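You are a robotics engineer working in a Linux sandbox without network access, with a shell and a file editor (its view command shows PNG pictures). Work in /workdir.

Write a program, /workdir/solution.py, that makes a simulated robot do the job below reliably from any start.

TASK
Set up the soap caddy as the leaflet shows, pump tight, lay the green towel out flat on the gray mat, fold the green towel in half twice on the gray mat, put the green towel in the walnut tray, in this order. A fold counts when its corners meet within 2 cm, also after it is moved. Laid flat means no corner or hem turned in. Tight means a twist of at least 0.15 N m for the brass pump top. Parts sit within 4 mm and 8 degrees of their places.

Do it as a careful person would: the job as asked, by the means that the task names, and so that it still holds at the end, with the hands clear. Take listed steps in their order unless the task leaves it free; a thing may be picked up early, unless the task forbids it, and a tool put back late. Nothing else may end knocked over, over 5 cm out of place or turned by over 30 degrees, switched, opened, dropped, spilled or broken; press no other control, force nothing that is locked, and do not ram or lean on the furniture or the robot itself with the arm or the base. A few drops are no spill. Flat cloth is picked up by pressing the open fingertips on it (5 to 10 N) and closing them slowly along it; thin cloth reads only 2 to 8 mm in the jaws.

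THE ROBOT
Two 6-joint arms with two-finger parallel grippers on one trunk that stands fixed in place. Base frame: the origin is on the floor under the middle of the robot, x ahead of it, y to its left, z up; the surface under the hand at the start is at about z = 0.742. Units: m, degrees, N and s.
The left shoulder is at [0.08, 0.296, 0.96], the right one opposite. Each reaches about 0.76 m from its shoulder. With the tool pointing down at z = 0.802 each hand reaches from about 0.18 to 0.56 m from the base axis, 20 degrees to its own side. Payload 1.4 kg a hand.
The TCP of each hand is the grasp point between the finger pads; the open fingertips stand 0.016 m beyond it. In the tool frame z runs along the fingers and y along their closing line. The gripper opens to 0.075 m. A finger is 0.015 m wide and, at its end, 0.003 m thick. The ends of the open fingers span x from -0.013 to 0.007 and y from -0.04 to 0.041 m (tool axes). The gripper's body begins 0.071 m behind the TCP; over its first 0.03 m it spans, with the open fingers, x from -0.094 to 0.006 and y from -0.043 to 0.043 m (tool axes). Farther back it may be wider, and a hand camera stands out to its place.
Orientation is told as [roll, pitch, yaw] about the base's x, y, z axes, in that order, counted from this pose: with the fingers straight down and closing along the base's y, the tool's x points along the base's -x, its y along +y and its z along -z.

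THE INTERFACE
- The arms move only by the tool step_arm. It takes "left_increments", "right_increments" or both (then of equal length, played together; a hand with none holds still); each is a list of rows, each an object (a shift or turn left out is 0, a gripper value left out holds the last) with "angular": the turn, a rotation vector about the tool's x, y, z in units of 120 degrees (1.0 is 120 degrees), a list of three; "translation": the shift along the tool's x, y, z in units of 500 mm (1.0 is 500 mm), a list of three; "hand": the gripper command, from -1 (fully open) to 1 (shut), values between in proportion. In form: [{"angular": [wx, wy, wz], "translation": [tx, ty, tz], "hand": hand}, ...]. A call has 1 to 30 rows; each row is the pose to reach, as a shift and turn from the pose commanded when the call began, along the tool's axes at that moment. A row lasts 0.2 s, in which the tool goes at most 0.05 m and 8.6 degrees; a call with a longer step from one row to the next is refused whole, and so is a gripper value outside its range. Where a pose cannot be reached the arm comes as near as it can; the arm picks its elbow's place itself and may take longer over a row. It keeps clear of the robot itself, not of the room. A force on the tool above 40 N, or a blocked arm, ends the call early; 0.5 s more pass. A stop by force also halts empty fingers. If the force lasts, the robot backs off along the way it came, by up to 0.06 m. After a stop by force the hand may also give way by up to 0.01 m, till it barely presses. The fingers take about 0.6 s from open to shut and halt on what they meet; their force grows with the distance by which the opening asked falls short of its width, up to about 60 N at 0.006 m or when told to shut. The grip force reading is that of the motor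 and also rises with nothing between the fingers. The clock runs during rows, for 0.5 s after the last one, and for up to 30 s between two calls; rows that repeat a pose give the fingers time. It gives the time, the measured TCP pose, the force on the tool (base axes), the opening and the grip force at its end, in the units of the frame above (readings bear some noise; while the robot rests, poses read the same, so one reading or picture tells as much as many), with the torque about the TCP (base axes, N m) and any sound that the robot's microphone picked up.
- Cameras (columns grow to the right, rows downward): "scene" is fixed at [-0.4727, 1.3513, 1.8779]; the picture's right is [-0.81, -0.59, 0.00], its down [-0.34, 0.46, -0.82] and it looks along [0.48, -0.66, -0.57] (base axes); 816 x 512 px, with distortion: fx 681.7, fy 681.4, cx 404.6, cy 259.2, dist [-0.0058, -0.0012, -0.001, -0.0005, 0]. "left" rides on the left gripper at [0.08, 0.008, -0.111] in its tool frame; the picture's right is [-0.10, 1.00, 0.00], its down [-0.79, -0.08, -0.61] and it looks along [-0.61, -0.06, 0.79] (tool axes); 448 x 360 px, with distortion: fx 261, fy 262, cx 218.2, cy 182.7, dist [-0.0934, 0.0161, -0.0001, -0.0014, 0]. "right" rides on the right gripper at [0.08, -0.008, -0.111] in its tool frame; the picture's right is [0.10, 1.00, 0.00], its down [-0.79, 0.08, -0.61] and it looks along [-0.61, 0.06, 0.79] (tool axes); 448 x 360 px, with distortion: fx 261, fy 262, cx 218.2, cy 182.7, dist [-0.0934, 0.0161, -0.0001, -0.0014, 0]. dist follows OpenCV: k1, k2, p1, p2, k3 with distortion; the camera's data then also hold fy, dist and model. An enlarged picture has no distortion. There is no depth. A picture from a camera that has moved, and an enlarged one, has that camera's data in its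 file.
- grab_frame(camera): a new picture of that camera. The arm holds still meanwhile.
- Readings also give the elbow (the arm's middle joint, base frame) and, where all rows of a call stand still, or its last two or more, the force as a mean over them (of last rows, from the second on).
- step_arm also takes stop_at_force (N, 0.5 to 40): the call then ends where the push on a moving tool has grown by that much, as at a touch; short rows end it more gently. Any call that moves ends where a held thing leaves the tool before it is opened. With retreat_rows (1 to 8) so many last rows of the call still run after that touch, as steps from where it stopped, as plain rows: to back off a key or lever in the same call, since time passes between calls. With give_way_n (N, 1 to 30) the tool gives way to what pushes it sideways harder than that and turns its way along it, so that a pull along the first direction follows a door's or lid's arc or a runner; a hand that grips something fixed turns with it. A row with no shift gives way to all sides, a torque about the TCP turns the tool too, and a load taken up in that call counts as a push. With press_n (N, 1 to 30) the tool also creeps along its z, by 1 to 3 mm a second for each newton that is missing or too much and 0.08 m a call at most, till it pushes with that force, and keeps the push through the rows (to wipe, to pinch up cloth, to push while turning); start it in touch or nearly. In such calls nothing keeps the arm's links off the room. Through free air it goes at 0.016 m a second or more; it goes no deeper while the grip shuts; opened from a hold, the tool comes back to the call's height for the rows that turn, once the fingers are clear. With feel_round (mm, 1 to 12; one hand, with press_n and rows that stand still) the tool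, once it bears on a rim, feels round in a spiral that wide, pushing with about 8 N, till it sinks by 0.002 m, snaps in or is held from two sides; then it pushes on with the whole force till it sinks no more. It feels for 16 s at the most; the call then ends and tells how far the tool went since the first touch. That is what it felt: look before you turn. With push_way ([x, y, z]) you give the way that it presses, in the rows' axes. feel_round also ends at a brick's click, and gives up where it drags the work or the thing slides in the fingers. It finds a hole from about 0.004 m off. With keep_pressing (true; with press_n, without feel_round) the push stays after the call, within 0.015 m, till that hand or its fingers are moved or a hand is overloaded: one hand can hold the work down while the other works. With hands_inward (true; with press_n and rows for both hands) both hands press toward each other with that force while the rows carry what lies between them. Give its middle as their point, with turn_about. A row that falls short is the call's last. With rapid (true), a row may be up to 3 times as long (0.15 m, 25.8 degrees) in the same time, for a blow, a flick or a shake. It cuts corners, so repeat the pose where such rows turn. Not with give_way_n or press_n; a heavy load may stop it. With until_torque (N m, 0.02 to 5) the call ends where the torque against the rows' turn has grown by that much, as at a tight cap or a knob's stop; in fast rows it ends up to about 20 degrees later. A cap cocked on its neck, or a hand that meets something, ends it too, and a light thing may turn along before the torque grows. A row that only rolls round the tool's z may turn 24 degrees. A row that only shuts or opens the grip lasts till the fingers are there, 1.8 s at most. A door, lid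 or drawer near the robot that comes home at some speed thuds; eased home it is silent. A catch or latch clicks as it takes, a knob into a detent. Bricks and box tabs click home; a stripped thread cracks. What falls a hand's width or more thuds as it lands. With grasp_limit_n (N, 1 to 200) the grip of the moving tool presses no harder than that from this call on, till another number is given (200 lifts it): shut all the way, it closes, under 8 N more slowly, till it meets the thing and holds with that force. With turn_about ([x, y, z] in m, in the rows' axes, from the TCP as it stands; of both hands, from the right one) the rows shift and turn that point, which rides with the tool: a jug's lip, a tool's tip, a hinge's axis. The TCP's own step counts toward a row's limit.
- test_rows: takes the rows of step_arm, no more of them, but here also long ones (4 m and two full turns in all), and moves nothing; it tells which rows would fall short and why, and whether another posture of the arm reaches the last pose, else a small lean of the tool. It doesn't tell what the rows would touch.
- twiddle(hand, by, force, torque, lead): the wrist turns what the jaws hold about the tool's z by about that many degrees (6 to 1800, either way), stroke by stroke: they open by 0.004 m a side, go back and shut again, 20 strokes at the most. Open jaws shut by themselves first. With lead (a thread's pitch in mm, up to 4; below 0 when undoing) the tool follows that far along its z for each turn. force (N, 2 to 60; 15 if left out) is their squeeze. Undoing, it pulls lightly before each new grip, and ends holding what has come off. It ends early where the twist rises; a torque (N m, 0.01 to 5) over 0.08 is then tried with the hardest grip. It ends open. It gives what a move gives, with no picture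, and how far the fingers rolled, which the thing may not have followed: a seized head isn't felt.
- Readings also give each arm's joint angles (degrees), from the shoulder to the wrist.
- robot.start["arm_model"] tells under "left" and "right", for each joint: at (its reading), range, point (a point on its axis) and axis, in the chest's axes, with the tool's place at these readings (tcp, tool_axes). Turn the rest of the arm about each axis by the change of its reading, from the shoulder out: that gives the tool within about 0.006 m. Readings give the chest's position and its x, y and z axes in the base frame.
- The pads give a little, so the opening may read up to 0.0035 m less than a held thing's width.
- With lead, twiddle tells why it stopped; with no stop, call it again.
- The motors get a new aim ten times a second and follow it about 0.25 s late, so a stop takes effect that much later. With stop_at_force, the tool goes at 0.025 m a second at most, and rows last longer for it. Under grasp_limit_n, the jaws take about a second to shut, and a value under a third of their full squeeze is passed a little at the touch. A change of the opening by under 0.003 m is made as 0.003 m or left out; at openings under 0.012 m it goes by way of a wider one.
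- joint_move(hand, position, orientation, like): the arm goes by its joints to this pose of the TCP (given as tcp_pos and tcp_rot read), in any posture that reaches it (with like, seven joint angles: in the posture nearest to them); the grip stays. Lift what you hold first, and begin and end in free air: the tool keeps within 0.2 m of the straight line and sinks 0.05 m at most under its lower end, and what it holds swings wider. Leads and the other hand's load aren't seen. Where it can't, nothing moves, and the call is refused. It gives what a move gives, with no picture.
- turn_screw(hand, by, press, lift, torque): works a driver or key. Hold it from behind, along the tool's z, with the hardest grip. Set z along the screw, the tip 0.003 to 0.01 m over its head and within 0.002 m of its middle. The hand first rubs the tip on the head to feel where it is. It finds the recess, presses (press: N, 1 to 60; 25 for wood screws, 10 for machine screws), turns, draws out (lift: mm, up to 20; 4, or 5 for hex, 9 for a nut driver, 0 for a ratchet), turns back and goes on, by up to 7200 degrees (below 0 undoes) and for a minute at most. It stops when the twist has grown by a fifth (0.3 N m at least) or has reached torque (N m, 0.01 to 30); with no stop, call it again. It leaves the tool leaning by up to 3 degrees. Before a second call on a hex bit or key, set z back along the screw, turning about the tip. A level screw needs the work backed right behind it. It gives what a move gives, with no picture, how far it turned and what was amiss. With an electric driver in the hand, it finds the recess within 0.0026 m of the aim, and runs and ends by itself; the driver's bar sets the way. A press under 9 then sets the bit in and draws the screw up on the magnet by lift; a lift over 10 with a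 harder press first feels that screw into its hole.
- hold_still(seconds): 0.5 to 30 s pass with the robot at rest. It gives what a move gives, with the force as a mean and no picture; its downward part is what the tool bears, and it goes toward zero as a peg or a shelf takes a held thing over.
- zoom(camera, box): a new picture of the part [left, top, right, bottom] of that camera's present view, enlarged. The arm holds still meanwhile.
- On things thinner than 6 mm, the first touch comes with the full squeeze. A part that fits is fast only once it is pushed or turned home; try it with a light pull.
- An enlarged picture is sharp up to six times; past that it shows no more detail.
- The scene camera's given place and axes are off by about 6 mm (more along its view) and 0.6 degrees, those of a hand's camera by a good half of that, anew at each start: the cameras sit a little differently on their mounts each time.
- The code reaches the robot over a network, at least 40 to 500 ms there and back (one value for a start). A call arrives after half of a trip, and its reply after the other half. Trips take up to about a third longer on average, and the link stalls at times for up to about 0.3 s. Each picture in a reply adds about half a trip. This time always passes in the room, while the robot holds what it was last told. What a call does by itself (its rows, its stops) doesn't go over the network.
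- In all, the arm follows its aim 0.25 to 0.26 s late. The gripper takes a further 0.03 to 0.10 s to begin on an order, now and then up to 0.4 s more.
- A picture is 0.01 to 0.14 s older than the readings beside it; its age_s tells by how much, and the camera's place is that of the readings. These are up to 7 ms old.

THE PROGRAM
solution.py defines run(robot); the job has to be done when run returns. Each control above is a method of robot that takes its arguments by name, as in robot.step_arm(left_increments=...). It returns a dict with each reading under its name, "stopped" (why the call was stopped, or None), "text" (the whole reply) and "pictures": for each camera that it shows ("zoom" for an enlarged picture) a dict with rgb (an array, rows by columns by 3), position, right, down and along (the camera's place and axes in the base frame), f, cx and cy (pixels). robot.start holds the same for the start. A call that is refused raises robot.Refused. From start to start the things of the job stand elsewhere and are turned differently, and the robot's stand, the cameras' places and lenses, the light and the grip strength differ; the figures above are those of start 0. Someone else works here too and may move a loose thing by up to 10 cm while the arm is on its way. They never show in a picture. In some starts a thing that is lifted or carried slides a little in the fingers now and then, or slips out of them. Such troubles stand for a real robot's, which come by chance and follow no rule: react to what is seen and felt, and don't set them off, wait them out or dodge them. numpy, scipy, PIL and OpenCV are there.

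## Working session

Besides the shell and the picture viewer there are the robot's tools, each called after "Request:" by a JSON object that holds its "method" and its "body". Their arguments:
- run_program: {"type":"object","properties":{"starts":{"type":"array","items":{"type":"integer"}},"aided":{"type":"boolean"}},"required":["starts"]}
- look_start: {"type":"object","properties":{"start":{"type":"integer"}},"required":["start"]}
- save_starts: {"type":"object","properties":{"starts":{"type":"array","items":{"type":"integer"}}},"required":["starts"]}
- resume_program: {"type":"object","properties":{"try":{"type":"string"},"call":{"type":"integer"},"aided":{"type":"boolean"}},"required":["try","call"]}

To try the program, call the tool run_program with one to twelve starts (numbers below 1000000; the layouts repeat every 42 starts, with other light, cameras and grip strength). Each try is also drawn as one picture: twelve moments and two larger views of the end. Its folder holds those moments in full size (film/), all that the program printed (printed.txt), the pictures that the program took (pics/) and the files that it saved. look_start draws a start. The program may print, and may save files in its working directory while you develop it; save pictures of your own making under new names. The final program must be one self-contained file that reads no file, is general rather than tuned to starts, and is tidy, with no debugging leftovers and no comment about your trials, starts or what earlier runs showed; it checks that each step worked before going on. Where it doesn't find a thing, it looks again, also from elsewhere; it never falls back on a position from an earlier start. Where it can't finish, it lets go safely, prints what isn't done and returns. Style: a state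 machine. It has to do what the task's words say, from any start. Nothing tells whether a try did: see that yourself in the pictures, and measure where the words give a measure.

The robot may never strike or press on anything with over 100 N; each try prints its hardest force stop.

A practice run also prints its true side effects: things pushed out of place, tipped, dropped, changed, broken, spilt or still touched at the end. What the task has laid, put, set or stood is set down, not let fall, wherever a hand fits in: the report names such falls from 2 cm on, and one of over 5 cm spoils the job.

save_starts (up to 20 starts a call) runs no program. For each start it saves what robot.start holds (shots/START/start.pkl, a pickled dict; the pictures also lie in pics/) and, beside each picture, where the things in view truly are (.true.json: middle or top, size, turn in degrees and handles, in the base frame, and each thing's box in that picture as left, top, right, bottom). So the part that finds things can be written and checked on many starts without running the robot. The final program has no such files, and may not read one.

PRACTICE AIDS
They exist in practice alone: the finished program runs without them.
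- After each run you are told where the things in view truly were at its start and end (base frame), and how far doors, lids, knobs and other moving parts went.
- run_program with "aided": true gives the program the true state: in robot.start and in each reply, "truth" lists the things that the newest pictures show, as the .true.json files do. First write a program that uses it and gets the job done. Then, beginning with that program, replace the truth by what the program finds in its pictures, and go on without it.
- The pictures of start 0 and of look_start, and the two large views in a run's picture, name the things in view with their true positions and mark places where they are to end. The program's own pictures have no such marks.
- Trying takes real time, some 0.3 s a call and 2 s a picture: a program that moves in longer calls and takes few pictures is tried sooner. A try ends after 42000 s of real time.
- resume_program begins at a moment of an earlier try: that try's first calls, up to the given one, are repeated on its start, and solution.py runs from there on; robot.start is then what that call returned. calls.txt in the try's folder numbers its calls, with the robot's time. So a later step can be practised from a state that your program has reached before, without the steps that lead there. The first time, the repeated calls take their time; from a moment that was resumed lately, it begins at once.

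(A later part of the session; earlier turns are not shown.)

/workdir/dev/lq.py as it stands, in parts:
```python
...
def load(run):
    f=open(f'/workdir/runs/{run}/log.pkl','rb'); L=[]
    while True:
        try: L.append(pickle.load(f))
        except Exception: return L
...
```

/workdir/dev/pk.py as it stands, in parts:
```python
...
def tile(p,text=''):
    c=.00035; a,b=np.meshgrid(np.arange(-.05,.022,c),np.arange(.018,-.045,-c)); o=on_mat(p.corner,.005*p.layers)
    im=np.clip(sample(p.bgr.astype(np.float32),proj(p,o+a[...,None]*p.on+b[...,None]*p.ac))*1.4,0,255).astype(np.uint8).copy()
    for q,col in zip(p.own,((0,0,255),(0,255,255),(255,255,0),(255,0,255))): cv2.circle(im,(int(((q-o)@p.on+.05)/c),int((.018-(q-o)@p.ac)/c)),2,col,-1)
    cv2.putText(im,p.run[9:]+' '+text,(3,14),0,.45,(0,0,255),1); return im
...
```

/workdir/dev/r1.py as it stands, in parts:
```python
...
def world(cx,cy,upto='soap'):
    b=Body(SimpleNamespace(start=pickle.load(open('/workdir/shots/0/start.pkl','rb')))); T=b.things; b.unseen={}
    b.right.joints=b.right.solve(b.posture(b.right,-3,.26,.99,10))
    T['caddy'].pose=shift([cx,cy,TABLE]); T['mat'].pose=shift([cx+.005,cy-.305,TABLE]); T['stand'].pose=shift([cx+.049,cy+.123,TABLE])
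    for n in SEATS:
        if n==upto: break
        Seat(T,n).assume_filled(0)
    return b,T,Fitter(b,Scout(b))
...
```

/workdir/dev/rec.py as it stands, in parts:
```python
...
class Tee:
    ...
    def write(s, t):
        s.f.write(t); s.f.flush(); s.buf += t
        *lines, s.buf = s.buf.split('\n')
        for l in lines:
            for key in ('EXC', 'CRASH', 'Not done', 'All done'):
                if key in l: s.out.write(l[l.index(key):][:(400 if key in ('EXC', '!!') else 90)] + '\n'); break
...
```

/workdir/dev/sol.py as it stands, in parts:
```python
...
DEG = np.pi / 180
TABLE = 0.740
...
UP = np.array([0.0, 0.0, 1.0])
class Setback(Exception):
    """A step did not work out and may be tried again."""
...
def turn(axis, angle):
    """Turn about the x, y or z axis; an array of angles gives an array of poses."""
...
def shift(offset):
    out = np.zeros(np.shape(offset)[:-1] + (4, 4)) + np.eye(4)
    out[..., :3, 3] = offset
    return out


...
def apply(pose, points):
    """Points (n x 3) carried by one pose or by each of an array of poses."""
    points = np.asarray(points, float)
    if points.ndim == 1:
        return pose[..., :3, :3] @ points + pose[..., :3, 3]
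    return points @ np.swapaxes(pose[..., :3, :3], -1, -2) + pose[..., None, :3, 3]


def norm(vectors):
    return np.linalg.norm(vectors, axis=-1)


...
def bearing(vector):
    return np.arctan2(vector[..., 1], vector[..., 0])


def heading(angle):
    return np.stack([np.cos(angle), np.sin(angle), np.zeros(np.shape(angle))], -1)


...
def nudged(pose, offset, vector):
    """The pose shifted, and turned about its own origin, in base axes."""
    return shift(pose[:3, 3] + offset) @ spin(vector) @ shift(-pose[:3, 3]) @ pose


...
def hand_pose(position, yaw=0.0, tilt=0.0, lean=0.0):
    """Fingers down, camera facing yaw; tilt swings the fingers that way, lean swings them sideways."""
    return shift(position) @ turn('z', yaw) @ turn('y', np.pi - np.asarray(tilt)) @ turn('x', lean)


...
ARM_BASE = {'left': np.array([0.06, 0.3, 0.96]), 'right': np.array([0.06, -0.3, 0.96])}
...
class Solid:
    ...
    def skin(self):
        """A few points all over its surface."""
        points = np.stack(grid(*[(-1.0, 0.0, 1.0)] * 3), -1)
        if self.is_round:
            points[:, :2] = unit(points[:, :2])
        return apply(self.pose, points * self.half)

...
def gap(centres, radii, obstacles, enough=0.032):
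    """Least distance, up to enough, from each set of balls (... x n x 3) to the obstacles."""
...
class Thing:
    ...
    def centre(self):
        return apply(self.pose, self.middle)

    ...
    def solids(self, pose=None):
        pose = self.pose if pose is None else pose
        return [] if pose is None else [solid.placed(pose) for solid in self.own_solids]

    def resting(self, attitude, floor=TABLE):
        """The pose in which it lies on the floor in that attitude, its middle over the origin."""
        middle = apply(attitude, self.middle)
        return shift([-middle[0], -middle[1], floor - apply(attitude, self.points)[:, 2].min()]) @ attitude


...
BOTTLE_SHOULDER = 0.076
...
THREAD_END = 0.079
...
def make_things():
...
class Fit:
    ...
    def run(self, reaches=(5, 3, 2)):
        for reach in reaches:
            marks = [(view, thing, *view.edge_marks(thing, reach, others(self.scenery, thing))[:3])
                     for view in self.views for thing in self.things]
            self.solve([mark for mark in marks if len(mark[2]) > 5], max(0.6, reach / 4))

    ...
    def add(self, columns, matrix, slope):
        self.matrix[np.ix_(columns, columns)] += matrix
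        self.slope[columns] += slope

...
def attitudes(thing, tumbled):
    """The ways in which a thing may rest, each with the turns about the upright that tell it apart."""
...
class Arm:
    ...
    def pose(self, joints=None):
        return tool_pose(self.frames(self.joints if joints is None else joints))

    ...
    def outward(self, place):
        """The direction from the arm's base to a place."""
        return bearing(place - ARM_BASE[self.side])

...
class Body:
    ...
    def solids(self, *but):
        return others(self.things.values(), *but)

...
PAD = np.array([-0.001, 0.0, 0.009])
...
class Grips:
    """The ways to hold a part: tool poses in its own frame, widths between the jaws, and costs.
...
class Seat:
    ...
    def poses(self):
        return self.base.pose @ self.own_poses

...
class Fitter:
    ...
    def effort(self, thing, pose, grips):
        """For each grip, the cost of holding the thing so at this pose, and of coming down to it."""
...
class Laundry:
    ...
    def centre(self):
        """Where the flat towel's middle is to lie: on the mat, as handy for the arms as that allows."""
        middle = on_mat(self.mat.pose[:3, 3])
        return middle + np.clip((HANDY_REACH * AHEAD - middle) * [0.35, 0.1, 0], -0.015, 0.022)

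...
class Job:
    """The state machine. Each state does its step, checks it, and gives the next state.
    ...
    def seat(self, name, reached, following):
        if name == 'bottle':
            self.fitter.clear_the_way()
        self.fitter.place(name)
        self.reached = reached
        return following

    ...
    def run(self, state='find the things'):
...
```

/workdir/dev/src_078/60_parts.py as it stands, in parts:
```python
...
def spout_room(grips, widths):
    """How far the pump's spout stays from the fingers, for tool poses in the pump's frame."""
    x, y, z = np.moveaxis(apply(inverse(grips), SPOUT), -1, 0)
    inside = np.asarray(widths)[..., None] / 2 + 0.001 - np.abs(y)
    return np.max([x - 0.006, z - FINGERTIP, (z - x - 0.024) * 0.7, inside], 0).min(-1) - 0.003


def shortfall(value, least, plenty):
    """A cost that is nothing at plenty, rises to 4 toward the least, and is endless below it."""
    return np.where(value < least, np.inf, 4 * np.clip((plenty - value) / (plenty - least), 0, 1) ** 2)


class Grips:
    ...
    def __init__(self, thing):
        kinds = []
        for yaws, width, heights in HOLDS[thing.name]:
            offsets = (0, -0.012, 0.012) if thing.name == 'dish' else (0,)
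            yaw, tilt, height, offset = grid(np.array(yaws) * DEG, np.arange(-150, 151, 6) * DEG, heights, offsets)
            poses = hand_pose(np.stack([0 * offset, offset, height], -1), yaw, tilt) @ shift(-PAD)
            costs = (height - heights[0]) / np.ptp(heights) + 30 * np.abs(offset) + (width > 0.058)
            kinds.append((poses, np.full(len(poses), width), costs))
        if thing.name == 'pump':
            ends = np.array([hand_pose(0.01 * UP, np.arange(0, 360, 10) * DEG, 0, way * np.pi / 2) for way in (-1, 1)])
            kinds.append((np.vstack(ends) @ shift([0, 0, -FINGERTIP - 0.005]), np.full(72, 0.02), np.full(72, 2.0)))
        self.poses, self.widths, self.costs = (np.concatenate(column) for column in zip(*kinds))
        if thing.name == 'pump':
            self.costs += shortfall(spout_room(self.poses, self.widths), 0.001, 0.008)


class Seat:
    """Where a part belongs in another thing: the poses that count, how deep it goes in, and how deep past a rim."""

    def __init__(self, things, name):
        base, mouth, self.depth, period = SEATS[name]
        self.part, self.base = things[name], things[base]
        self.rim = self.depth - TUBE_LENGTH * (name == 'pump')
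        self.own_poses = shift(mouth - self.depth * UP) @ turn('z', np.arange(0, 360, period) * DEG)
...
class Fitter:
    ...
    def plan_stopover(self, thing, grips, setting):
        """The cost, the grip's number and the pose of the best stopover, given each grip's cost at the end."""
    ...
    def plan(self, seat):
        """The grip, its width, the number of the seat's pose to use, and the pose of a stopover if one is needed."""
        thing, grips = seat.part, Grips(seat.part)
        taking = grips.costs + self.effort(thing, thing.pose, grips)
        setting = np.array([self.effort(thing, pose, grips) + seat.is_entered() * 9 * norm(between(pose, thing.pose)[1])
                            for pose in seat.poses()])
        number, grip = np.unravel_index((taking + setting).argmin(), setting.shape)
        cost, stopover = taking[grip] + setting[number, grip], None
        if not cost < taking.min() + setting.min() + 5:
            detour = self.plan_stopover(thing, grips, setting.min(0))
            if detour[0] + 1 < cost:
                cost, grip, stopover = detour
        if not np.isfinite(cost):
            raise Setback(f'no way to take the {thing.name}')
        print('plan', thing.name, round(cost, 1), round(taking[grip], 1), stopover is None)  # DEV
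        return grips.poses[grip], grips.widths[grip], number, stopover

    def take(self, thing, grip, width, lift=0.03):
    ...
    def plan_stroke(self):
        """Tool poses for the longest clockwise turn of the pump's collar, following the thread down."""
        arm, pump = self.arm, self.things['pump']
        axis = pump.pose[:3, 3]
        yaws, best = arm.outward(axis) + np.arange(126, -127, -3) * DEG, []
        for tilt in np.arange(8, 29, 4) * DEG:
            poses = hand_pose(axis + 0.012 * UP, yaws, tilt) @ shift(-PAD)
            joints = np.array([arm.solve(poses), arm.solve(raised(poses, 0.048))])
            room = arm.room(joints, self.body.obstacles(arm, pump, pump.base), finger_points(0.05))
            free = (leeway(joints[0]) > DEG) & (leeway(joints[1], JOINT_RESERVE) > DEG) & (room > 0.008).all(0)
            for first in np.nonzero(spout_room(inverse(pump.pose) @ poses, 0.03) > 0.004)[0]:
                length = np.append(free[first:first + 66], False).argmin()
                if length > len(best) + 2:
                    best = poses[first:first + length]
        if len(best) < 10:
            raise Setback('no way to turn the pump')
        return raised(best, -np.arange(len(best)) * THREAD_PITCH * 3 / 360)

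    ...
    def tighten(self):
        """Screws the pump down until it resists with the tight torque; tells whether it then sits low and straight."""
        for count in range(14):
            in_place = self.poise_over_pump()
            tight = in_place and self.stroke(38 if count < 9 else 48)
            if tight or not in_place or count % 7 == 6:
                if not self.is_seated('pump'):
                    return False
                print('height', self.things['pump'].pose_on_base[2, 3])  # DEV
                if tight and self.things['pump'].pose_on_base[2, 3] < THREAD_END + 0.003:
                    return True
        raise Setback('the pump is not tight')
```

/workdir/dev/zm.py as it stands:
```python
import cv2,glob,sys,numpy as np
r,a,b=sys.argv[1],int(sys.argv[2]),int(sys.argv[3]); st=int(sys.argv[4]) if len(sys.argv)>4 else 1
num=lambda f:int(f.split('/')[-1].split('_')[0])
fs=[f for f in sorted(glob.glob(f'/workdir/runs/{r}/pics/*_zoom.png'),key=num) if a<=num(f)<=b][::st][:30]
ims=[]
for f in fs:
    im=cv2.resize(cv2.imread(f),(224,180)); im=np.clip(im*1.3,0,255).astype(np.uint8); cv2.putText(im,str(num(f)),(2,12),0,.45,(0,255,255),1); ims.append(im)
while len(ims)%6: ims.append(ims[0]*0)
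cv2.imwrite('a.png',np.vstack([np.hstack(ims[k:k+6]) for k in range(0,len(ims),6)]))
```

View /workdir/dev/a.png

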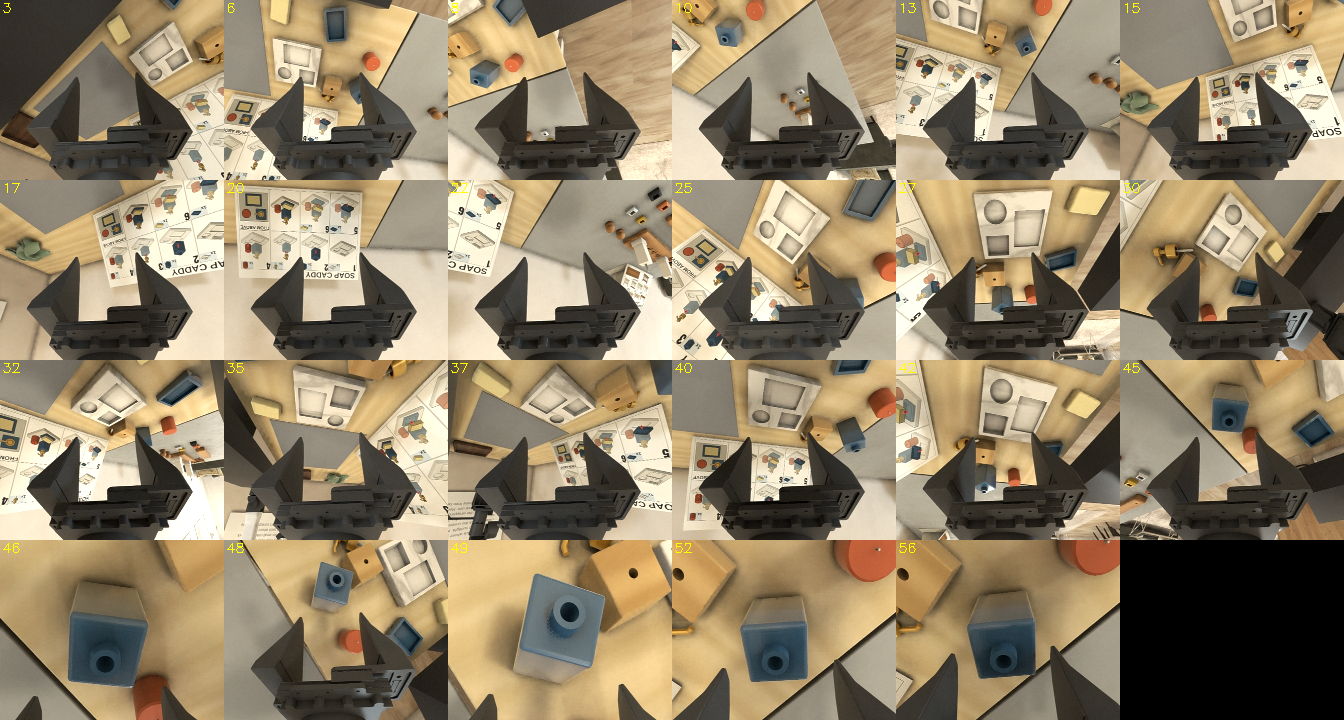

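```bash
cd /workdir/dev; ls ../runs/078_start415/pics | grep png | sort -n | tail -80 | sed 's/_zoom.png//' | tr '\n' ' '; python zm.py 078_start415 300 424 1
```

```text
301 307 308 318 319 321 322 324 325 327 328 330 332 336 339 340 349 350 356 357 360 361 363 364 366 367 369 371 373 374 376 377 380 381 384 385 387 388 390 391 394 395 397 398 400 401 403 404 408 409 411 412 414 415 417 418 421 422 424 425 427 428 430 431 435 436 438 439 441 442 444 445 448 449 451 452 454 455 457 458 
```

View /workdir/dev/a.png

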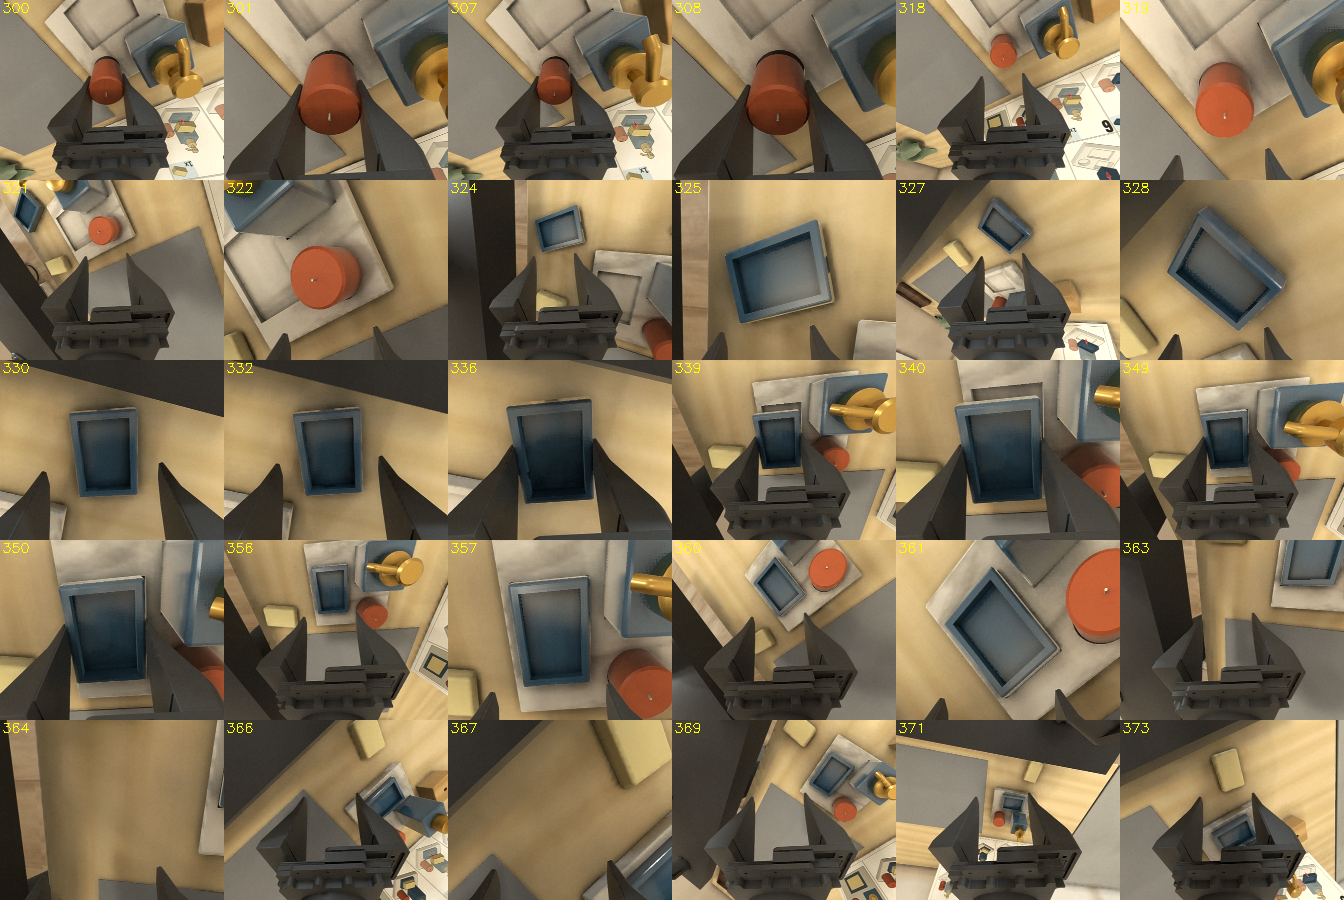

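```bash
cd /workdir/dev; cat > r2.py <<'E'
from r1 import *
import sys
name=sys.argv[1]; N=int(sys.argv[2])
import glob,json,re
# true layouts
L=[]
for f in sorted(glob.glob('/workdir/runs/0[5-7][0-9]_start*/log.pkl')):
    S=int(re.findall(r'start(\d+)',f)[0])%42
    if S in [l[0] for l in L]: continue
    tr={}; h=open(f,'rb')
    try:
        for _ in range(45):
            for t in pickle.load(h)[3].get('truth') or []: tr.setdefault(t['name'],t)
    except EOFError: pass
    if len(tr)>=10 and abs(tr['square soap bottle']['centre'][2]-.785)<.002: L.append((S,tr))
pickle.dump(L,open('layouts.pkl','wb')); print(len(L),sorted(l[0] for l in L)); print(L[0][1])
E
python r2.py soap 1 | cut -c1-1500; ls ../shots | wc -l; ls ../shots/1 ../shots/1/pics
```

```text
37 [0, 1, 2, 3, 4, 5, 6, 7, 8, 9, 10, 11, 12, 13, 14, 15, 16, 17, 18, 19, 20, 21, 22, 23, 24, 25, 26, 27, 28, 30, 32, 34, 35, 36, 37, 38, 39]
{'square soap bottle': {'name': 'square soap bottle', 'centre': [0.246, 0.501, 0.785], 'size': [0.05, 0.05, 0.09], 'yaw': -20.0, 'tilt': 0, 'foot_top_z': [0.74, 0.83]}, 'votive candle': {'name': 'votive candle', 'centre': [0.324, 0.486, 0.765], 'size': [0.042, 0.042, 0.05], 'yaw': -176.0, 'tilt': 0, 'foot_top_z': [0.74, 0.79]}, 'soap dish': {'name': 'soap dish', 'centre': [0.208, 0.345, 0.749], 'size': [0.076, 0.056, 0.018], 'yaw': -14.0, 'tilt': 0, 'foot_top_z': [0.74, 0.758]}, 'guest soap': {'name': 'guest soap', 'centre': [0.222, 0.265, 0.751], 'size': [0.06, 0.04, 0.022], 'yaw': 6.0, 'tilt': 0, 'foot_top_z': [0.74, 0.762]}, 'brass pump top': {'name': 'brass pump top', 'centre': [0.443, 0.532, 0.755], 'size': [0.048, 0.03, 0.081], 'yaw': -149.0, 'tilt': 101, 'foot_top_z': [0.728, 0.782]}, 'green towel': {'name': 'green towel', 'centre': [0.533, -0.331, 0.759], 'corners': [[0.599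, -0.24, 0.743], [0.469, -0.242, 0.772], [0.478, -0.446, 0.755], [0.602, -0.425, 0.754]], 'top_z': 0.796, 'own_corners': [[0.515, -0.233, 0.743], [0.481, -0.344, 0.743], [0.479, -0.415, 0.763], [0.588, -0.232, 0.743]], 'lies_open': 0.34}, 'gray mat': {'name': 'gray mat', 'top': [0.355, 0.005, 0.742], 'size': [0.41, 0.31], 'yaw': -90.0}, 'walnut tray': {'name': 'walnut tray', 'top': [0.293, -0.38, 0.746], 'size': [0.218, 0.168], 'yaw': -101.0}, 'marble soap caddy': {'name': 'marble soap caddy', 'centre': [0.35, 0.31, 0.751], 'size': [0.136, 0.136, 0.022], 'yaw': -90.0, 'tilt': 0, 'foot_top_z': [0.74,
40
../shots/1:
pics
start.pkl

../shots/1/pics:
000_left.json
000_left.png
000_left.true.json
000_right.json
000_right.png
000_right.true.json
000_scene.json
000_scene.png
000_scene.true.json
```

```bash
cd /workdir/dev; cat > r3.py <<'E'
import pickle,glob,numpy as np
# jumps of things on the table while not held
for f in sorted(glob.glob('/workdir/runs/0[2-7][0-9]_start*/log.pkl')):
    h=open(f,'rb'); last={}; closed=-1
    while True:
        try: n,name,kw,r=pickle.load(h)
        except Exception: break
        rows=kw.get('left_increments') if isinstance(kw,dict) else None
        if rows and rows[-1].get('hand',0)>.9: closed=n
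        for t in r.get('truth') or []:
            if 'centre' not in t or 'towel' in t['name']: continue
            if t['name'] in last:
                m,p=last[t['name']]; d=np.subtract(t['centre'],p['centre'])
                if np.hypot(*d[:2])>.025 and abs(d[2])<.003 and m>closed:
                    print(f.split('/')[3],n,t['name'],p['centre'][:2],(d[:2]*1e3).round(),round(t['yaw']-p['yaw']))
            last[t['name']]=(n,t)
E
python r3.py; sed -n '/^def attitudes/,/^def /p' src/30_vision.py
```

```text
024_start23 182 votive candle [0.297, 0.379] [10. 35.] -1
027_start19 36 square soap bottle [0.176, 0.631] [43. 35.] -2
027_start19 38 square soap bottle [0.22, 0.667] [25. 20.] 1
052_start1 36 square soap bottle [0.24, 0.562] [ 54. -18.] -3
052_start18 36 square soap bottle [0.585, 0.305] [-28. -47.] -2
052_start18 39 square soap bottle [0.553, 0.252] [-16. -27.] 0
052_start6 37 square soap bottle [0.61, 0.427] [27. -7.] -1
052_start6 39 square soap bottle [0.647, 0.418] [37. -8.] 2
053_start12 345 guest soap [0.282, 0.282] [ 4. 57.] 3
054_start2 519 guest soap [0.263, 0.355] [21. 46.] -3
056_start2 36 square soap bottle [0.558, 0.449] [-43. -26.] 1
057_start45 207 votive candle [0.222, 0.495] [-22. -28.] 1
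057_start50 36 square soap bottle [0.229, 0.538] [ 32. -45.] -1
057_start54 36 square soap bottle [0.434, 0.527] [-55.   4.] -1
057_start64 299 votive candle [0.511, 0.497] [-36.  -7.] 0
059_start106 395 walnut tray [0.382, -0.396] [-1. 44.] -2
059_start109 353 walnut tray [0.351, -0.247] [ 9. 40.] 5
059_start109 432 walnut tray [0.287, 0.195] [-8. 72.] 5
059_start123 395 walnut tray [0.32, -0.204] [26. -9.] 12
059_start123 397 walnut tray [0.346, -0.213] [ 7. 36.] 6
059_start89 351 walnut tray [0.418, -0.341] [36. 72.] 12
059_start91 454 walnut tray [0.39, -0.295] [12. 85.] 23
059_start91 806 walnut tray [0.324, 0.086] [-47. -45.] 46
059_start96 495 walnut tray [0.324, -0.339] [20. 32.] 6
059_start96 530 walnut tray [0.344, -0.307] [-42.  32.] -30
059_start96 532 walnut tray [0.302, -0.275] [ 5. 49.] 1
059_start96 547 walnut tray [0.304, -0.229] [-34. -25.] 5
059_start96 612 walnut tray [0.264, -0.223] [ 39. -42.] 28
063_start205 290 walnut tray [0.4, -0.295] [-12.  50.] -25
064_start257 254 votive candle [0.357, 0.332] [ 27. -30.] 5
066_start300 36 square soap bottle [0.59, 0.431] [60.  4.] 1
066_start312 331 soap dish [0.268, 0.3] [ 13. -50.] 2
077_start328 426 guest soap [0.259, 0.248] [-9. 60.] 7
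077_start339 303 guest soap [0.205, 0.641] [ -7. -51.] 0
077_start368 257 votive candle [0.418, 0.542] [  8. -35.] 0
def attitudes(thing, tumbled):
    """The ways in which a thing may rest, each with the turns about the upright that tell it apart."""
    flat, quarter = np.eye(4), np.pi / 2
    if thing.name == 'pump':
        return [(turn('y', 101 * DEG) @ turn('z', roll * DEG), np.arange(0, 360, 12)) for roll in (79, 281)]
    half_turn = np.arange(0, 180, 9)
    usual = {'bottle': half_turn[:10], 'stand': half_turn[:10], 'candle': [0],
             'caddy': np.arange(0, 360, 6)}.get(thing.name, half_turn)
    fallen = {'bottle': [turn('y', quarter)], 'candle': [turn('y', quarter)],
              'soap': [turn('y', quarter)], 'dish': [turn('y', quarter), turn('y', np.pi)]}
    return [(flat, usual)] + [(attitude, half_turn) for attitude in fallen.get(thing.name, []) if tumbled]


def seek(views, thing, scenery, area, floor=TABLE, tumbled=False):
```

```bash
cd /workdir/dev; cat > r4.py <<'E'
from r1 import *
import sys,time
L=pickle.load(open('layouts.pkl','rb'))
N={'bottle':'square soap bottle','pump':'brass pump top','candle':'votive candle','dish':'soap dish','soap':'guest soap'}
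def setup(tr,name,spout):
    c=tr['marble soap caddy']['centre']; b,T,F=world(c[0],c[1],name)
    for n,full in N.items():
        t=T[n]; g=tr[full]
        if t.pose is None:
            if n=='pump':
                att=attitudes(t,False)[0][0]
                t.pose=shift([*g['centre'][:2],0])@turn('z',(g['yaw']+PY)*DEG)@t.resting(att)
            else: t.pose=shift([*g['centre'][:2],TABLE])@turn('z',(g['yaw']+90)*DEG)
        elif n=='pump': t.pose=T['bottle'].pose@shift(.078*UP)@turn('z',spout)
    g=tr.get('soap caddy leaflet')
    if g:
        t=T['leaflet']; t.pose=shift([*g['centre'][:2],0])@turn('z',(g['yaw']+90)*DEG)@t.resting(np.eye(4))
    return b,T,F,c
PY=-90
if __name__=='__main__':
  rng=np.random.default_rng(1); bad=[]
  for name in sys.argv[2:]:
    tot=0; costs=[]
    for S,tr in L:
        for k in range(int(sys.argv[1])):
            spout=rng.uniform(0,6.28); b,T,F,c=setup(tr,name,spout); t=T[name]
            move=shift(heading(rng.uniform(0,6.28))*rng.uniform(.04,.1)*(k>0)); t.pose=move@t.pose
            t.pose=nudged(t.pose,0*UP,UP*rng.normal()*3*DEG)
            P=apply(t.pose,t.points)
            if k and (P[:,0].min()<c[0]-.19 or P[:,1].max()>c[1]+.29 or gap(np.vstack([s.skin() for s in t.solids()]),0.,b.solids(t))<.012): continue
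            g=Grips(t); e=(g.costs+F.effort(t,t.pose,g)).min(); tot+=1; costs.append(e)
            if not np.isfinite(e): bad.append((name,S,spout,t.pose)); print(name,S,k,(t.centre()[:2]*1e3).round(),'yaw %.0f'%(bearing(t.pose[:3,1])/DEG),'caddy',c[:2],'spout %.0f'%(spout/DEG))
    print('==',name,tot,(~np.isfinite(costs)).sum(),np.percentile(np.minimum(costs,99),[50,90,99]))
  pickle.dump(bad,open('bad_%s.pkl'%sys.argv[2],'wb'))
E
python - <<'E'
import pickle,glob,re
from r4 import *
# pump yaw convention
for d in sorted(glob.glob('/workdir/runs/077_*'))[:8]:
    S=int(re.findall(r'start(\d+)',d)[0])%42; tr=dict(L)[S]
    n=re.findall(r'== seat the bottle call (\d+)',open(d+'/out.txt').read())[0]
    p=pickle.load(open(d+f'/cp_{n}.pkl','rb'))['things']['pump']
    if p is not None: print(S,tr['brass pump top']['yaw'],tr['brass pump top']['tilt'],bearing(p[:3,2])/DEG,bearing(p[:3,0])/DEG)
t=make_things()['pump']
for a,_ in attitudes(t,False): print(bearing(a[:3,2])/DEG,bearing(a[:3,0])/DEG)
E
```

```text
34 -86.0 101 -179.33345066058874 -86.7479773115565
35 -5.0 101 -97.58559699417873 -4.898178853085943
36 -150.0 101 117.7956317904929 -150.00210864220628
38 91.0 101 -1.2798174348269669 90.8501815368303
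39 -128.0 101 145.28113714203084 -123.29916545225696
3 -17.0 0 -147.435036635258 -15.556364050448837
19 -7.0 101 -94.471589800921 -2.773801936350866
21 -52.0 101 -143.11721639235301 -50.423324439812426
0.0 92.1240988379409
0.0 -92.1240988379409
```

```bash
cd /workdir/dev; sed -i "s/^PY=-90/PY=-92/; s/                t.pose=shift(\[\*g\['centre'\]\[:2\],0\])@turn('z',(g\['yaw'\]+PY)\*DEG)@t.resting(att)/                t.pose=shift([*g['centre'][:2],0])@turn('z',(g['yaw']+PY)*DEG)@t.resting(att) if g['tilt']>20 else T['stand'].pose@shift(.04*UP)@turn('z',g['yaw']*DEG)/" r4.py; export OMP_NUM_THREADS=1; (time python r4.py 24 soap dish > r4a.txt) 2>&1 | grep real & python r4.py 12 bottle candle pump > r4b.txt; wait; cat r4a.txt r4b.txt
```

```text
real	0m35.318s
soap 0 16 [212. 317.] yaw -173 caddy [0.35, 0.31] spout 301
soap 13 1 [202. 311.] yaw 180 caddy [0.35, 0.31] spout 131
soap 13 6 [209. 325.] yaw -177 caddy [0.35, 0.31] spout 77
soap 13 12 [215. 315.] yaw -178 caddy [0.35, 0.31] spout 8
soap 16 10 [192. 348.] yaw -173 caddy [0.35, 0.31] spout 159
soap 16 13 [194. 349.] yaw -172 caddy [0.35, 0.31] spout 16
soap 16 14 [208. 334.] yaw -178 caddy [0.35, 0.31] spout 120
== soap 292 7 [ 0.   0.2 99. ]
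dish 3 0 [413. 559.] yaw 109 caddy [0.35, 0.41] spout 154
dish 7 20 [700. 496.] yaw 157 caddy [0.4, 0.36] spout 289
dish 7 23 [665. 524.] yaw 151 caddy [0.4, 0.36] spout 56
== dish 365 3 [0.1 0.4 2.5]
bottle 21 2 [750. 430.] yaw -173 caddy [0.5, 0.31] spout 208
bottle 21 8 [716. 464.] yaw -176 caddy [0.5, 0.31] spout 146
bottle 26 11 [671. 504.] yaw -69 caddy [0.4, 0.31] spout 233
== bottle 203 3 [ 0.   0.3 97.1]
== candle 175 0 [0.  0.1 0.3]
pump 5 0 [701. 358.] yaw 144 caddy [0.5, 0.31] spout 146
pump 5 1 [694. 307.] yaw 143 caddy [0.5, 0.31] spout 294
pump 5 2 [709. 312.] yaw 145 caddy [0.5, 0.31] spout 57
pump 5 4 [645. 343.] yaw 141 caddy [0.5, 0.31] spout 223
pump 5 7 [649. 333.] yaw 143 caddy [0.5, 0.31] spout 68
pump 5 10 [680. 397.] yaw 145 caddy [0.5, 0.31] spout 350
pump 22 5 [650. 411.] yaw 138 caddy [0.45, 0.26] spout 158
pump 15 3 [672. 432.] yaw -103 caddy [0.5, 0.31] spout 223
pump 15 5 [698. 423.] yaw -96 caddy [0.5, 0.31] spout 241
pump 6 5 [673. 409.] yaw 42 caddy [0.45, 0.26] spout 139
pump 6 8 [645. 266.] yaw 46 caddy [0.45, 0.26] spout 174
pump 6 9 [671. 383.] yaw 40 caddy [0.45, 0.26] spout 265
pump 6 10 [602. 316.] yaw 43 caddy [0.45, 0.26] spout 172
pump 6 11 [658. 310.] yaw 42 caddy [0.45, 0.26] spout 316
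pump 26 0 [475. 436.] yaw -53 caddy [0.4, 0.31] spout 312
pump 28 1 [751. 341.] yaw -141 caddy [0.4, 0.31] spout 172
pump 36 6 [779. 417.] yaw 166 caddy [0.45, 0.36] spout 1
pump 36 7 [765. 416.] yaw 163 caddy [0.45, 0.36] spout 124
pump 36 9 [691. 507.] yaw 163 caddy [0.45, 0.36] spout 34
== pump 251 19 [ 0.6  3.3 99. ]
```

```bash
cd /workdir/dev; python - <<'E'
import re
s=open('r4.py').read()
s=s.replace("    for n,full in N.items():\n","    g=tr['pump stand']; T['stand'].pose=shift([*g['centre'][:2],TABLE])@turn('z',g['yaw']*DEG)\n    for n,full in N.items():\n",1)
open('r4.py','w').write(s)
E
export OMP_NUM_THREADS=1; python r4.py 90 soap dish > r4a.txt & python r4.py 30 bottle candle pump > r4b.txt; wait; grep == r4a.txt r4b.txt
cat > r5.py <<'E'
from r4 import *
bad=pickle.load(open('bad_soap.pkl','rb'))+pickle.load(open('bad_bottle.pkl','rb'))
for name,S,spout,pose in bad:
    b,T,F,c=setup(dict(L)[S],name,spout); t=T[name]; t.pose=pose; g=Grips(t); out=[]
    def best(local=None,own=None):
        r=[]
        for m in (local or own):
            h=copy.copy(g); h.poses=g.poses@shift(PAD)@m@shift(-PAD) if local else m@g.poses
            r.append((h.costs+F.effort(t,t.pose,h)).min())
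        return '%5.1f'%min(r)
    print(name,S,(t.centre()[:2]*1e3).round(),'r%.0f'%(norm((t.centre()-ARM_BASE['left'])[:2])*1e3),
      'off',best([shift([a,0,0]) for a in (-.012,.012)]),'tilt',best([turn('y',3*DEG)]),'high',best([shift([0,0,-.003])]),'skew',best(None,[turn('z',a*DEG) for a in (-12,12)]),best(None,[turn('z',a*DEG) for a in (-24,24)]),'lean',best([turn('x',a*DEG) for a in (-12,12)]),best([turn('x',a*DEG) for a in (-22,22)]))
E
python r5.py
```

```text
r4a.txt:== soap 1043 19 [ 0.   0.2 99. ]
r4a.txt:== dish 1354 12 [0.1 0.3 2.7]
r4b.txt:== bottle 521 12 [ 0.   0.4 99. ]
r4b.txt:== candle 384 1 [0.  0.1 0.3]
r4b.txt:== pump 554 47 [ 0.6  4.  99. ]
soap 0 [212. 317.] r152 off   1.5 tilt   inf high   4.8 skew   2.0   0.2 lean   0.8   2.2
soap 0 [191. 299.] r131 off   inf tilt   inf high   4.8 skew   3.0   0.8 lean   1.0   2.3
soap 0 [199. 319.] r140 off   inf tilt   inf high   inf skew   inf   0.1 lean   3.0   2.2
soap 0 [199. 324.] r141 off   inf tilt   inf high   inf skew   inf   0.1 lean   1.2   2.2
soap 0 [193. 300.] r133 off   inf tilt   inf high   inf skew   1.3   0.2 lean   1.1   2.3
soap 0 [217. 322.] r158 off   0.3 tilt   1.4 high   inf skew   1.7   0.1 lean   0.8   1.9
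soap 0 [197. 306.] r137 off   inf tilt   inf high   inf skew   inf   0.8 lean   inf   2.2
soap 0 [216. 322.] r157 off   0.4 tilt   1.7 high   inf skew   3.5   0.1 lean   0.8   2.0
soap 0 [205. 313.] r146 off   inf tilt   inf high   inf skew   3.7   0.1 lean   0.8   2.1
soap 37 [201. 278.] r142 off   2.5 tilt   4.9 high   inf skew   0.1   0.1 lean   1.2   2.1
soap 37 [213. 296.] r153 off   1.0 tilt   4.2 high   inf skew   2.4   1.2 lean   2.6   2.0
soap 13 [210. 343.] r156 off   0.8 tilt   2.6 high   inf skew   1.6   0.0 lean   0.8   1.9
soap 13 [195. 329.] r138 off   inf tilt   inf high   inf skew   inf   0.1 lean   1.2   2.1
soap 16 [197. 306.] r137 off   4.4 tilt   inf high   inf skew   2.0   0.1 lean   1.2   2.2
soap 16 [200. 317.] r141 off   inf tilt   inf high   inf skew   inf   0.1 lean   3.0   2.2
soap 16 [194. 348.] r142 off   0.1 tilt   0.6 high   4.0 skew   0.1   0.3 lean   0.9   2.1
soap 16 [220. 308.] r160 off   0.6 tilt   2.2 high   inf skew   2.4   0.1 lean   0.8   2.0
soap 16 [198. 332.] r141 off   inf tilt   inf high   inf skew   2.1   1.2 lean   0.9   2.1
soap 16 [193. 341.] r139 off   inf tilt   inf high   inf skew   2.7   0.1 lean   0.9   2.1
dish 7 [669. 510.] r645 off   inf tilt   inf high   inf skew   1.6   1.1 lean   2.6   5.4
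dish 7 [653. 549.] r643 off   inf tilt   inf high   inf skew   1.7   1.1 lean   2.6   5.4
dish 7 [699. 490.] r667 off   inf tilt   inf high   inf skew   inf   1.4 lean   2.9   5.4
dish 7 [681. 529.] r662 off   inf tilt   inf high   inf skew   1.9   1.0 lean   2.5   5.4
dish 7 [679. 514.] r655 off   inf tilt   inf high   inf skew   1.5   1.0 lean   2.5   5.4
dish 7 [645. 546.] r635 off   2.3 tilt   2.9 high   inf skew   1.2   1.0 lean   2.6   5.4
dish 7 [655. 541.] r642 off   inf tilt   inf high   inf skew   1.2   1.1 lean   2.6   5.4
dish 7 [708. 464.] r669 off   inf tilt   inf high   inf skew   inf   1.4 lean   2.9   5.4
dish 7 [686. 526.] r666 off   inf tilt   inf high   inf skew   inf   3.3 lean   inf   5.5
dish 7 [641. 522.] r622 off   2.4 tilt   2.8 high   inf skew   1.2   1.0 lean   2.6   5.4
dish 34 [601. 549.] r595 off   inf tilt   inf high   inf skew   1.4   1.1 lean   2.8   5.6
dish 34 [595. 535.] r584 off   inf tilt   inf high   inf skew   1.3   1.0 lean   2.5   5.6
bottle 21 [753. 486.] r717 off   2.3 tilt   inf high   inf skew   2.2   1.8 lean   2.8   2.3
bottle 21 [733. 424.] r685 off   2.0 tilt   2.8 high   3.9 skew   0.6   0.7 lean   1.6   0.7
bottle 21 [753. 428.] r704 off   1.8 tilt   5.6 high   inf skew   0.9   0.7 lean   3.0   0.8
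bottle 21 [736. 503.] r706 off   3.1 tilt   7.1 high   inf skew   1.5   3.5 lean   2.0   4.9
bottle 21 [751. 465.] r710 off   4.7 tilt   inf high   inf skew   3.4   1.6 lean   inf   1.4
bottle 21 [742. 446.] r698 off   5.5 tilt   inf high   4.2 skew   inf   0.7 lean   inf   0.8
bottle 21 [776. 479.] r738 off   3.4 tilt   inf high   inf skew   inf   inf lean   inf   inf
bottle 21 [755. 400.] r702 off   1.7 tilt   3.1 high   inf skew   0.7   2.1 lean   0.9   3.1
bottle 38 [719. 567.] r711 off   inf tilt   inf high   inf skew   inf   1.9 lean   2.5   0.8
bottle 38 [718. 569.] r711 off   inf tilt   inf high   inf skew   3.8   1.9 lean   2.2   0.8
bottle 38 [735. 479.] r698 off   3.7 tilt   inf high   inf skew   1.2   2.0 lean   0.8   0.9
bottle 38 [704. 545.] r689 off   3.8 tilt   inf high   inf skew   0.9   0.7 lean   0.8   0.6
candle 10 [616. 573.] r619 off   5.4 tilt   inf high   5.0 skew   3.9   5.0 lean   2.2   4.0
pump 5 [701. 358.] r644 off   inf tilt   inf high   inf skew   inf   inf lean   inf   inf
pump 5 [714. 441.] r669 off   inf tilt   inf high   inf skew   inf   inf lean   inf   inf
pump 5 [753. 371.] r697 off   inf tilt   inf high   inf skew   4.7   inf lean   inf   inf
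pump 5 [773. 342.] r714 off   inf tilt   inf high   inf skew   inf   inf lean   inf   inf
pump 5 [663. 318.] r603 off   inf tilt   inf high   inf skew   inf   inf lean   inf   2.5
pump 5 [754. 427.] r705 off   inf tilt   inf high   inf skew   inf   inf lean   inf   inf
pump 5 [680. 400.] r628 off   2.8 tilt   3.1 high   6.3 skew   4.4   inf lean   inf   inf
pump 5 [747. 416.] r697 off   inf tilt   inf high   inf skew   inf   inf lean   inf   inf
pump 5 [688. 440.] r644 off   inf tilt   inf high   6.4 skew   inf   inf lean   6.7   inf
pump 5 [795. 386.] r740 off   inf tilt   inf high   inf skew   inf   inf lean   inf   inf
pump 5 [674. 325.] r615 off   inf tilt   inf high   inf skew   inf   inf lean   2.5   2.6
pump 5 [721. 397.] r668 off   inf tilt   inf high   inf skew   inf   inf lean   inf   inf
pump 5 [753. 435.] r706 off   inf tilt   inf high   inf skew   inf   inf lean   inf   inf
pump 5 [733. 394.] r679 off   inf tilt   inf high   inf skew   inf   inf lean   inf   inf
pump 5 [677. 438.] r632 off   inf tilt   inf high   6.4 skew   6.3   inf lean   5.5   inf
pump 5 [751. 365.] r694 off   inf tilt   inf high   5.0 skew   4.4   inf lean   inf   inf
pump 5 [692. 401.] r640 off   inf tilt   inf high   inf skew   inf   inf lean   inf   inf
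pump 5 [760. 404.] r707 off   inf tilt   inf high   inf skew   inf   inf lean   inf   inf
pump 5 [655. 357.] r598 off   inf tilt   inf high   inf skew   inf   inf lean   inf   inf
pump 5 [656. 363.] r599 off   inf tilt   inf high   inf skew   inf   inf lean   inf   inf
pump 5 [735. 401.] r682 off   inf tilt   inf high   inf skew   inf   inf lean   inf   inf
pump 5 [733. 419.] r684 off   inf tilt   inf high   inf skew   inf   inf lean   inf   inf
pump 5 [639. 389.] r586 off   inf tilt   inf high   inf skew   inf   inf lean   2.4   3.6
pump 5 [733. 298.] r673 off   4.5 tilt   inf high   inf skew   inf   inf lean   inf   inf
pump 6 [646. 282.] r586 off   inf tilt   inf high   inf skew   inf   inf lean   inf   0.5
pump 6 [589. 314.] r529 off   inf tilt   2.9 high   inf skew   inf   inf lean   3.4   0.7
pump 6 [663. 294.] r603 off   inf tilt   inf high   inf skew   inf   inf lean   inf   2.0
pump 6 [588. 315.] r528 off   inf tilt   2.9 high   inf skew   inf   inf lean   3.2   0.6
pump 6 [619. 280.] r560 off   inf tilt   inf high   inf skew   inf   inf lean   inf   0.5
pump 6 [646. 301.] r586 off   inf tilt   inf high   inf skew   inf   inf lean   inf   inf
pump 6 [630. 302.] r570 off   inf tilt   inf high   inf skew   inf   inf lean   inf   inf
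pump 25 [608. 521.] r591 off   1.5 tilt   inf high   2.3 skew   inf   inf lean   2.3   2.5
pump 32 [689. 529.] r670 off   0.6 tilt   inf high   3.4 skew   inf   inf lean   3.8   inf
pump 32 [632. 407.] r582 off   inf tilt   inf high   inf skew   inf   inf lean   1.4   0.6
pump 36 [657. 459.] r617 off   inf tilt   inf high   inf skew   inf   inf lean   inf   2.6
pump 36 [787. 396.] r733 off   inf tilt   inf high   inf skew   inf   inf lean   inf   inf
pump 36 [646. 461.] r608 off   inf tilt   inf high   inf skew   inf   inf lean   4.8   inf
pump 36 [763. 469.] r723 off   inf tilt   inf high   inf skew   inf   inf lean   inf   inf
pump 36 [745. 495.] r712 off   inf tilt   inf high   inf skew   inf   inf lean   inf   inf
pump 36 [659. 457.] r619 off   inf tilt   inf high   inf skew   inf   inf lean   inf   2.6
pump 36 [673. 509.] r647 off   inf tilt   inf high   5.9 skew   5.7   inf lean   3.6   3.4
pump 36 [748. 380.] r693 off   inf tilt   inf high   7.0 skew   inf   inf lean   4.6   inf
pump 36 [753. 441.] r707 off   inf tilt   inf high   inf skew   inf   inf lean   inf   inf
pump 36 [733. 485.] r698 off   6.2 tilt   inf high   4.8 skew   3.3   inf lean   5.2   inf
pump 36 [662. 452.] r621 off   inf tilt   inf high   inf skew   inf   inf lean   5.9   3.1
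pump 36 [775. 409.] r724 off   inf tilt   inf high   inf skew   inf   inf lean   inf   inf
pump 36 [670. 475.] r635 off   3.5 tilt   inf high   inf skew   inf   inf lean   2.5   3.4
```

```bash
cd /workdir/dev; python - <<'E'
p='src/60_parts.py'; s=open(p).read()
def rep(a,b):
    global s
    assert s.count(a)==1,a
    s=s.replace(a,b)
rep('''            self.costs += shortfall(spout_room(self.poses, self.widths), 0.001, 0.008)

''','''            self.costs += shortfall(spout_room(self.poses, self.widths), 0.001, 0.008)

    def leaning(self):
        """These grips with the hand leaning to either side: less firm, but they fit where the square ones do not."""
        leans = np.array([-12, 12, -20, 20]) * DEG
        poses = self.poses @ shift(PAD) @ turn('x', leans[:, None]) @ shift(-PAD)
        return SimpleNamespace(poses=np.vstack(poses), widths=np.tile(self.widths + 0.003, len(leans)),
                               costs=np.add.outer(15 * np.abs(leans), self.costs).ravel())

''')
rep('''        if not np.isfinite(cost):
            raise Setback(f'no way to take''','''        if not np.isfinite(cost):
            grips = grips.leaning()
            cost, grip, stopover = self.plan_stopover(thing, grips, 0.0)
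        if not np.isfinite(cost):
            raise Setback(f'no way to take''')
rep('''        """Tool poses for the longest clockwise turn of the pump's collar, following the thread down."""
        arm, pump = self.arm, self.things['pump']
        axis = pump.pose[:3, 3]
        yaws, best = arm.outward(axis) + np.arange(126, -127, -3) * DEG, []
        for tilt in np.arange(8, 29, 4) * DEG:
            poses = hand_pose(axis + 0.012 * UP, yaws, tilt) @ shift(-PAD)
''','''        """Tool poses for the longest clockwise turn of the pump's collar, following the thread down.

        The fingertips keep well above the bottle's shoulder: rubbing on it would feel like a tight thread.
        """
        arm, pump = self.arm, self.things['pump']
        hold = pump.pose[:3, 3] + 0.012 * UP
        hold[2] = max(hold[2], pump.base.pose[2, 3] + BOTTLE_SHOULDER + 0.0185)
        yaws, best = arm.outward(hold) + np.arange(126, -127, -3) * DEG, []
        for tilt in np.arange(8, 29, 4) * DEG:
            poses = hand_pose(hold, yaws, tilt) @ shift(-PAD)
''')
rep('''        """Screws the pump down until it resists with the tight torque; tells whether it then sits low and straight."""
        for count''','''        """Screws the pump down until it resists with the tight torque; tells whether it then sits low and straight.

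        Where it resists but still looks a little high, it is tried again with a new grip.
        """
        highest = THREAD_END + 0.0004
        for count''')
rep('''                if tight and self.things['pump'].pose_on_base[2, 3] < THREAD_END + 0.003:
                    return True
''','''                if tight and self.things['pump'].pose_on_base[2, 3] < highest:
                    return True
                highest = min(highest + 0.0015 * tight, THREAD_END + 0.003)
''')
open(p,'w').write(s)
E
cat t_caddy.py; cat > t_lean.py <<'E'
import re
def main(rec):
    S=int(re.findall(r'start(\d+)',os.getcwd())[-1])
    job=Job(rec); job.repeated_states['find the tray']=lambda:'withdraw'
    if S>=420:
        done=set(); plan=job.fitter.plan
        def forced(seat):
            t=seat.part
            if t.name in done or t.name=='pump': return plan(seat)
            done.add(t.name); g=Grips(t).leaning()
            if S%2: g.costs[:len(g.costs)//2]+=9
            cost,grip,stop=job.fitter.plan_stopover(t,g,0.0); print('LEAN',t.name,cost,grip*4//len(g.costs))
            return g.poses[grip],g.widths[grip],0,stop
        job.fitter.plan=forced
    job.run()
E
sh mk.sh t_lean.py; python - <<'E'
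from r1 import *
import time
b,T,F=world(.35,.26); T['pump'].pose=T['bottle'].pose@shift(.078*UP)@turn('z',169*DEG)
s=T['soap']; s.pose=shift([.207,.3,TABLE])@turn('z',83*DEG); t=time.time(); print(F.plan(Seat(T,'soap')),time.time()-t)
E
```

```text
def main(rec):
    j=Job(rec); j.caddy_states['find the tray']=lambda: (show_things(j.body),'withdraw')[1]; j.GOALS=j.GOALS[:5]; j.run()
plan soap 9.8 inf False
(array([[ 0. ,  1. ,  0.2, -0. ],
       [ 1. , -0.1,  0.3, -0. ],
       [ 0.3,  0.2, -0.9,  0. ],
       [ 0. ,  0. ,  0. ,  1. ]]), np.float64(0.043000000000000003), np.int64(0), array([[ 1. , -0.3,  0. ,  0.4],
       [ 0.3,  1. ,  0. ,  0. ],
       [ 0. ,  0. ,  1. ,  0.7],
       [ 0. ,  0. ,  0. ,  1. ]])) 3.117676019668579
```

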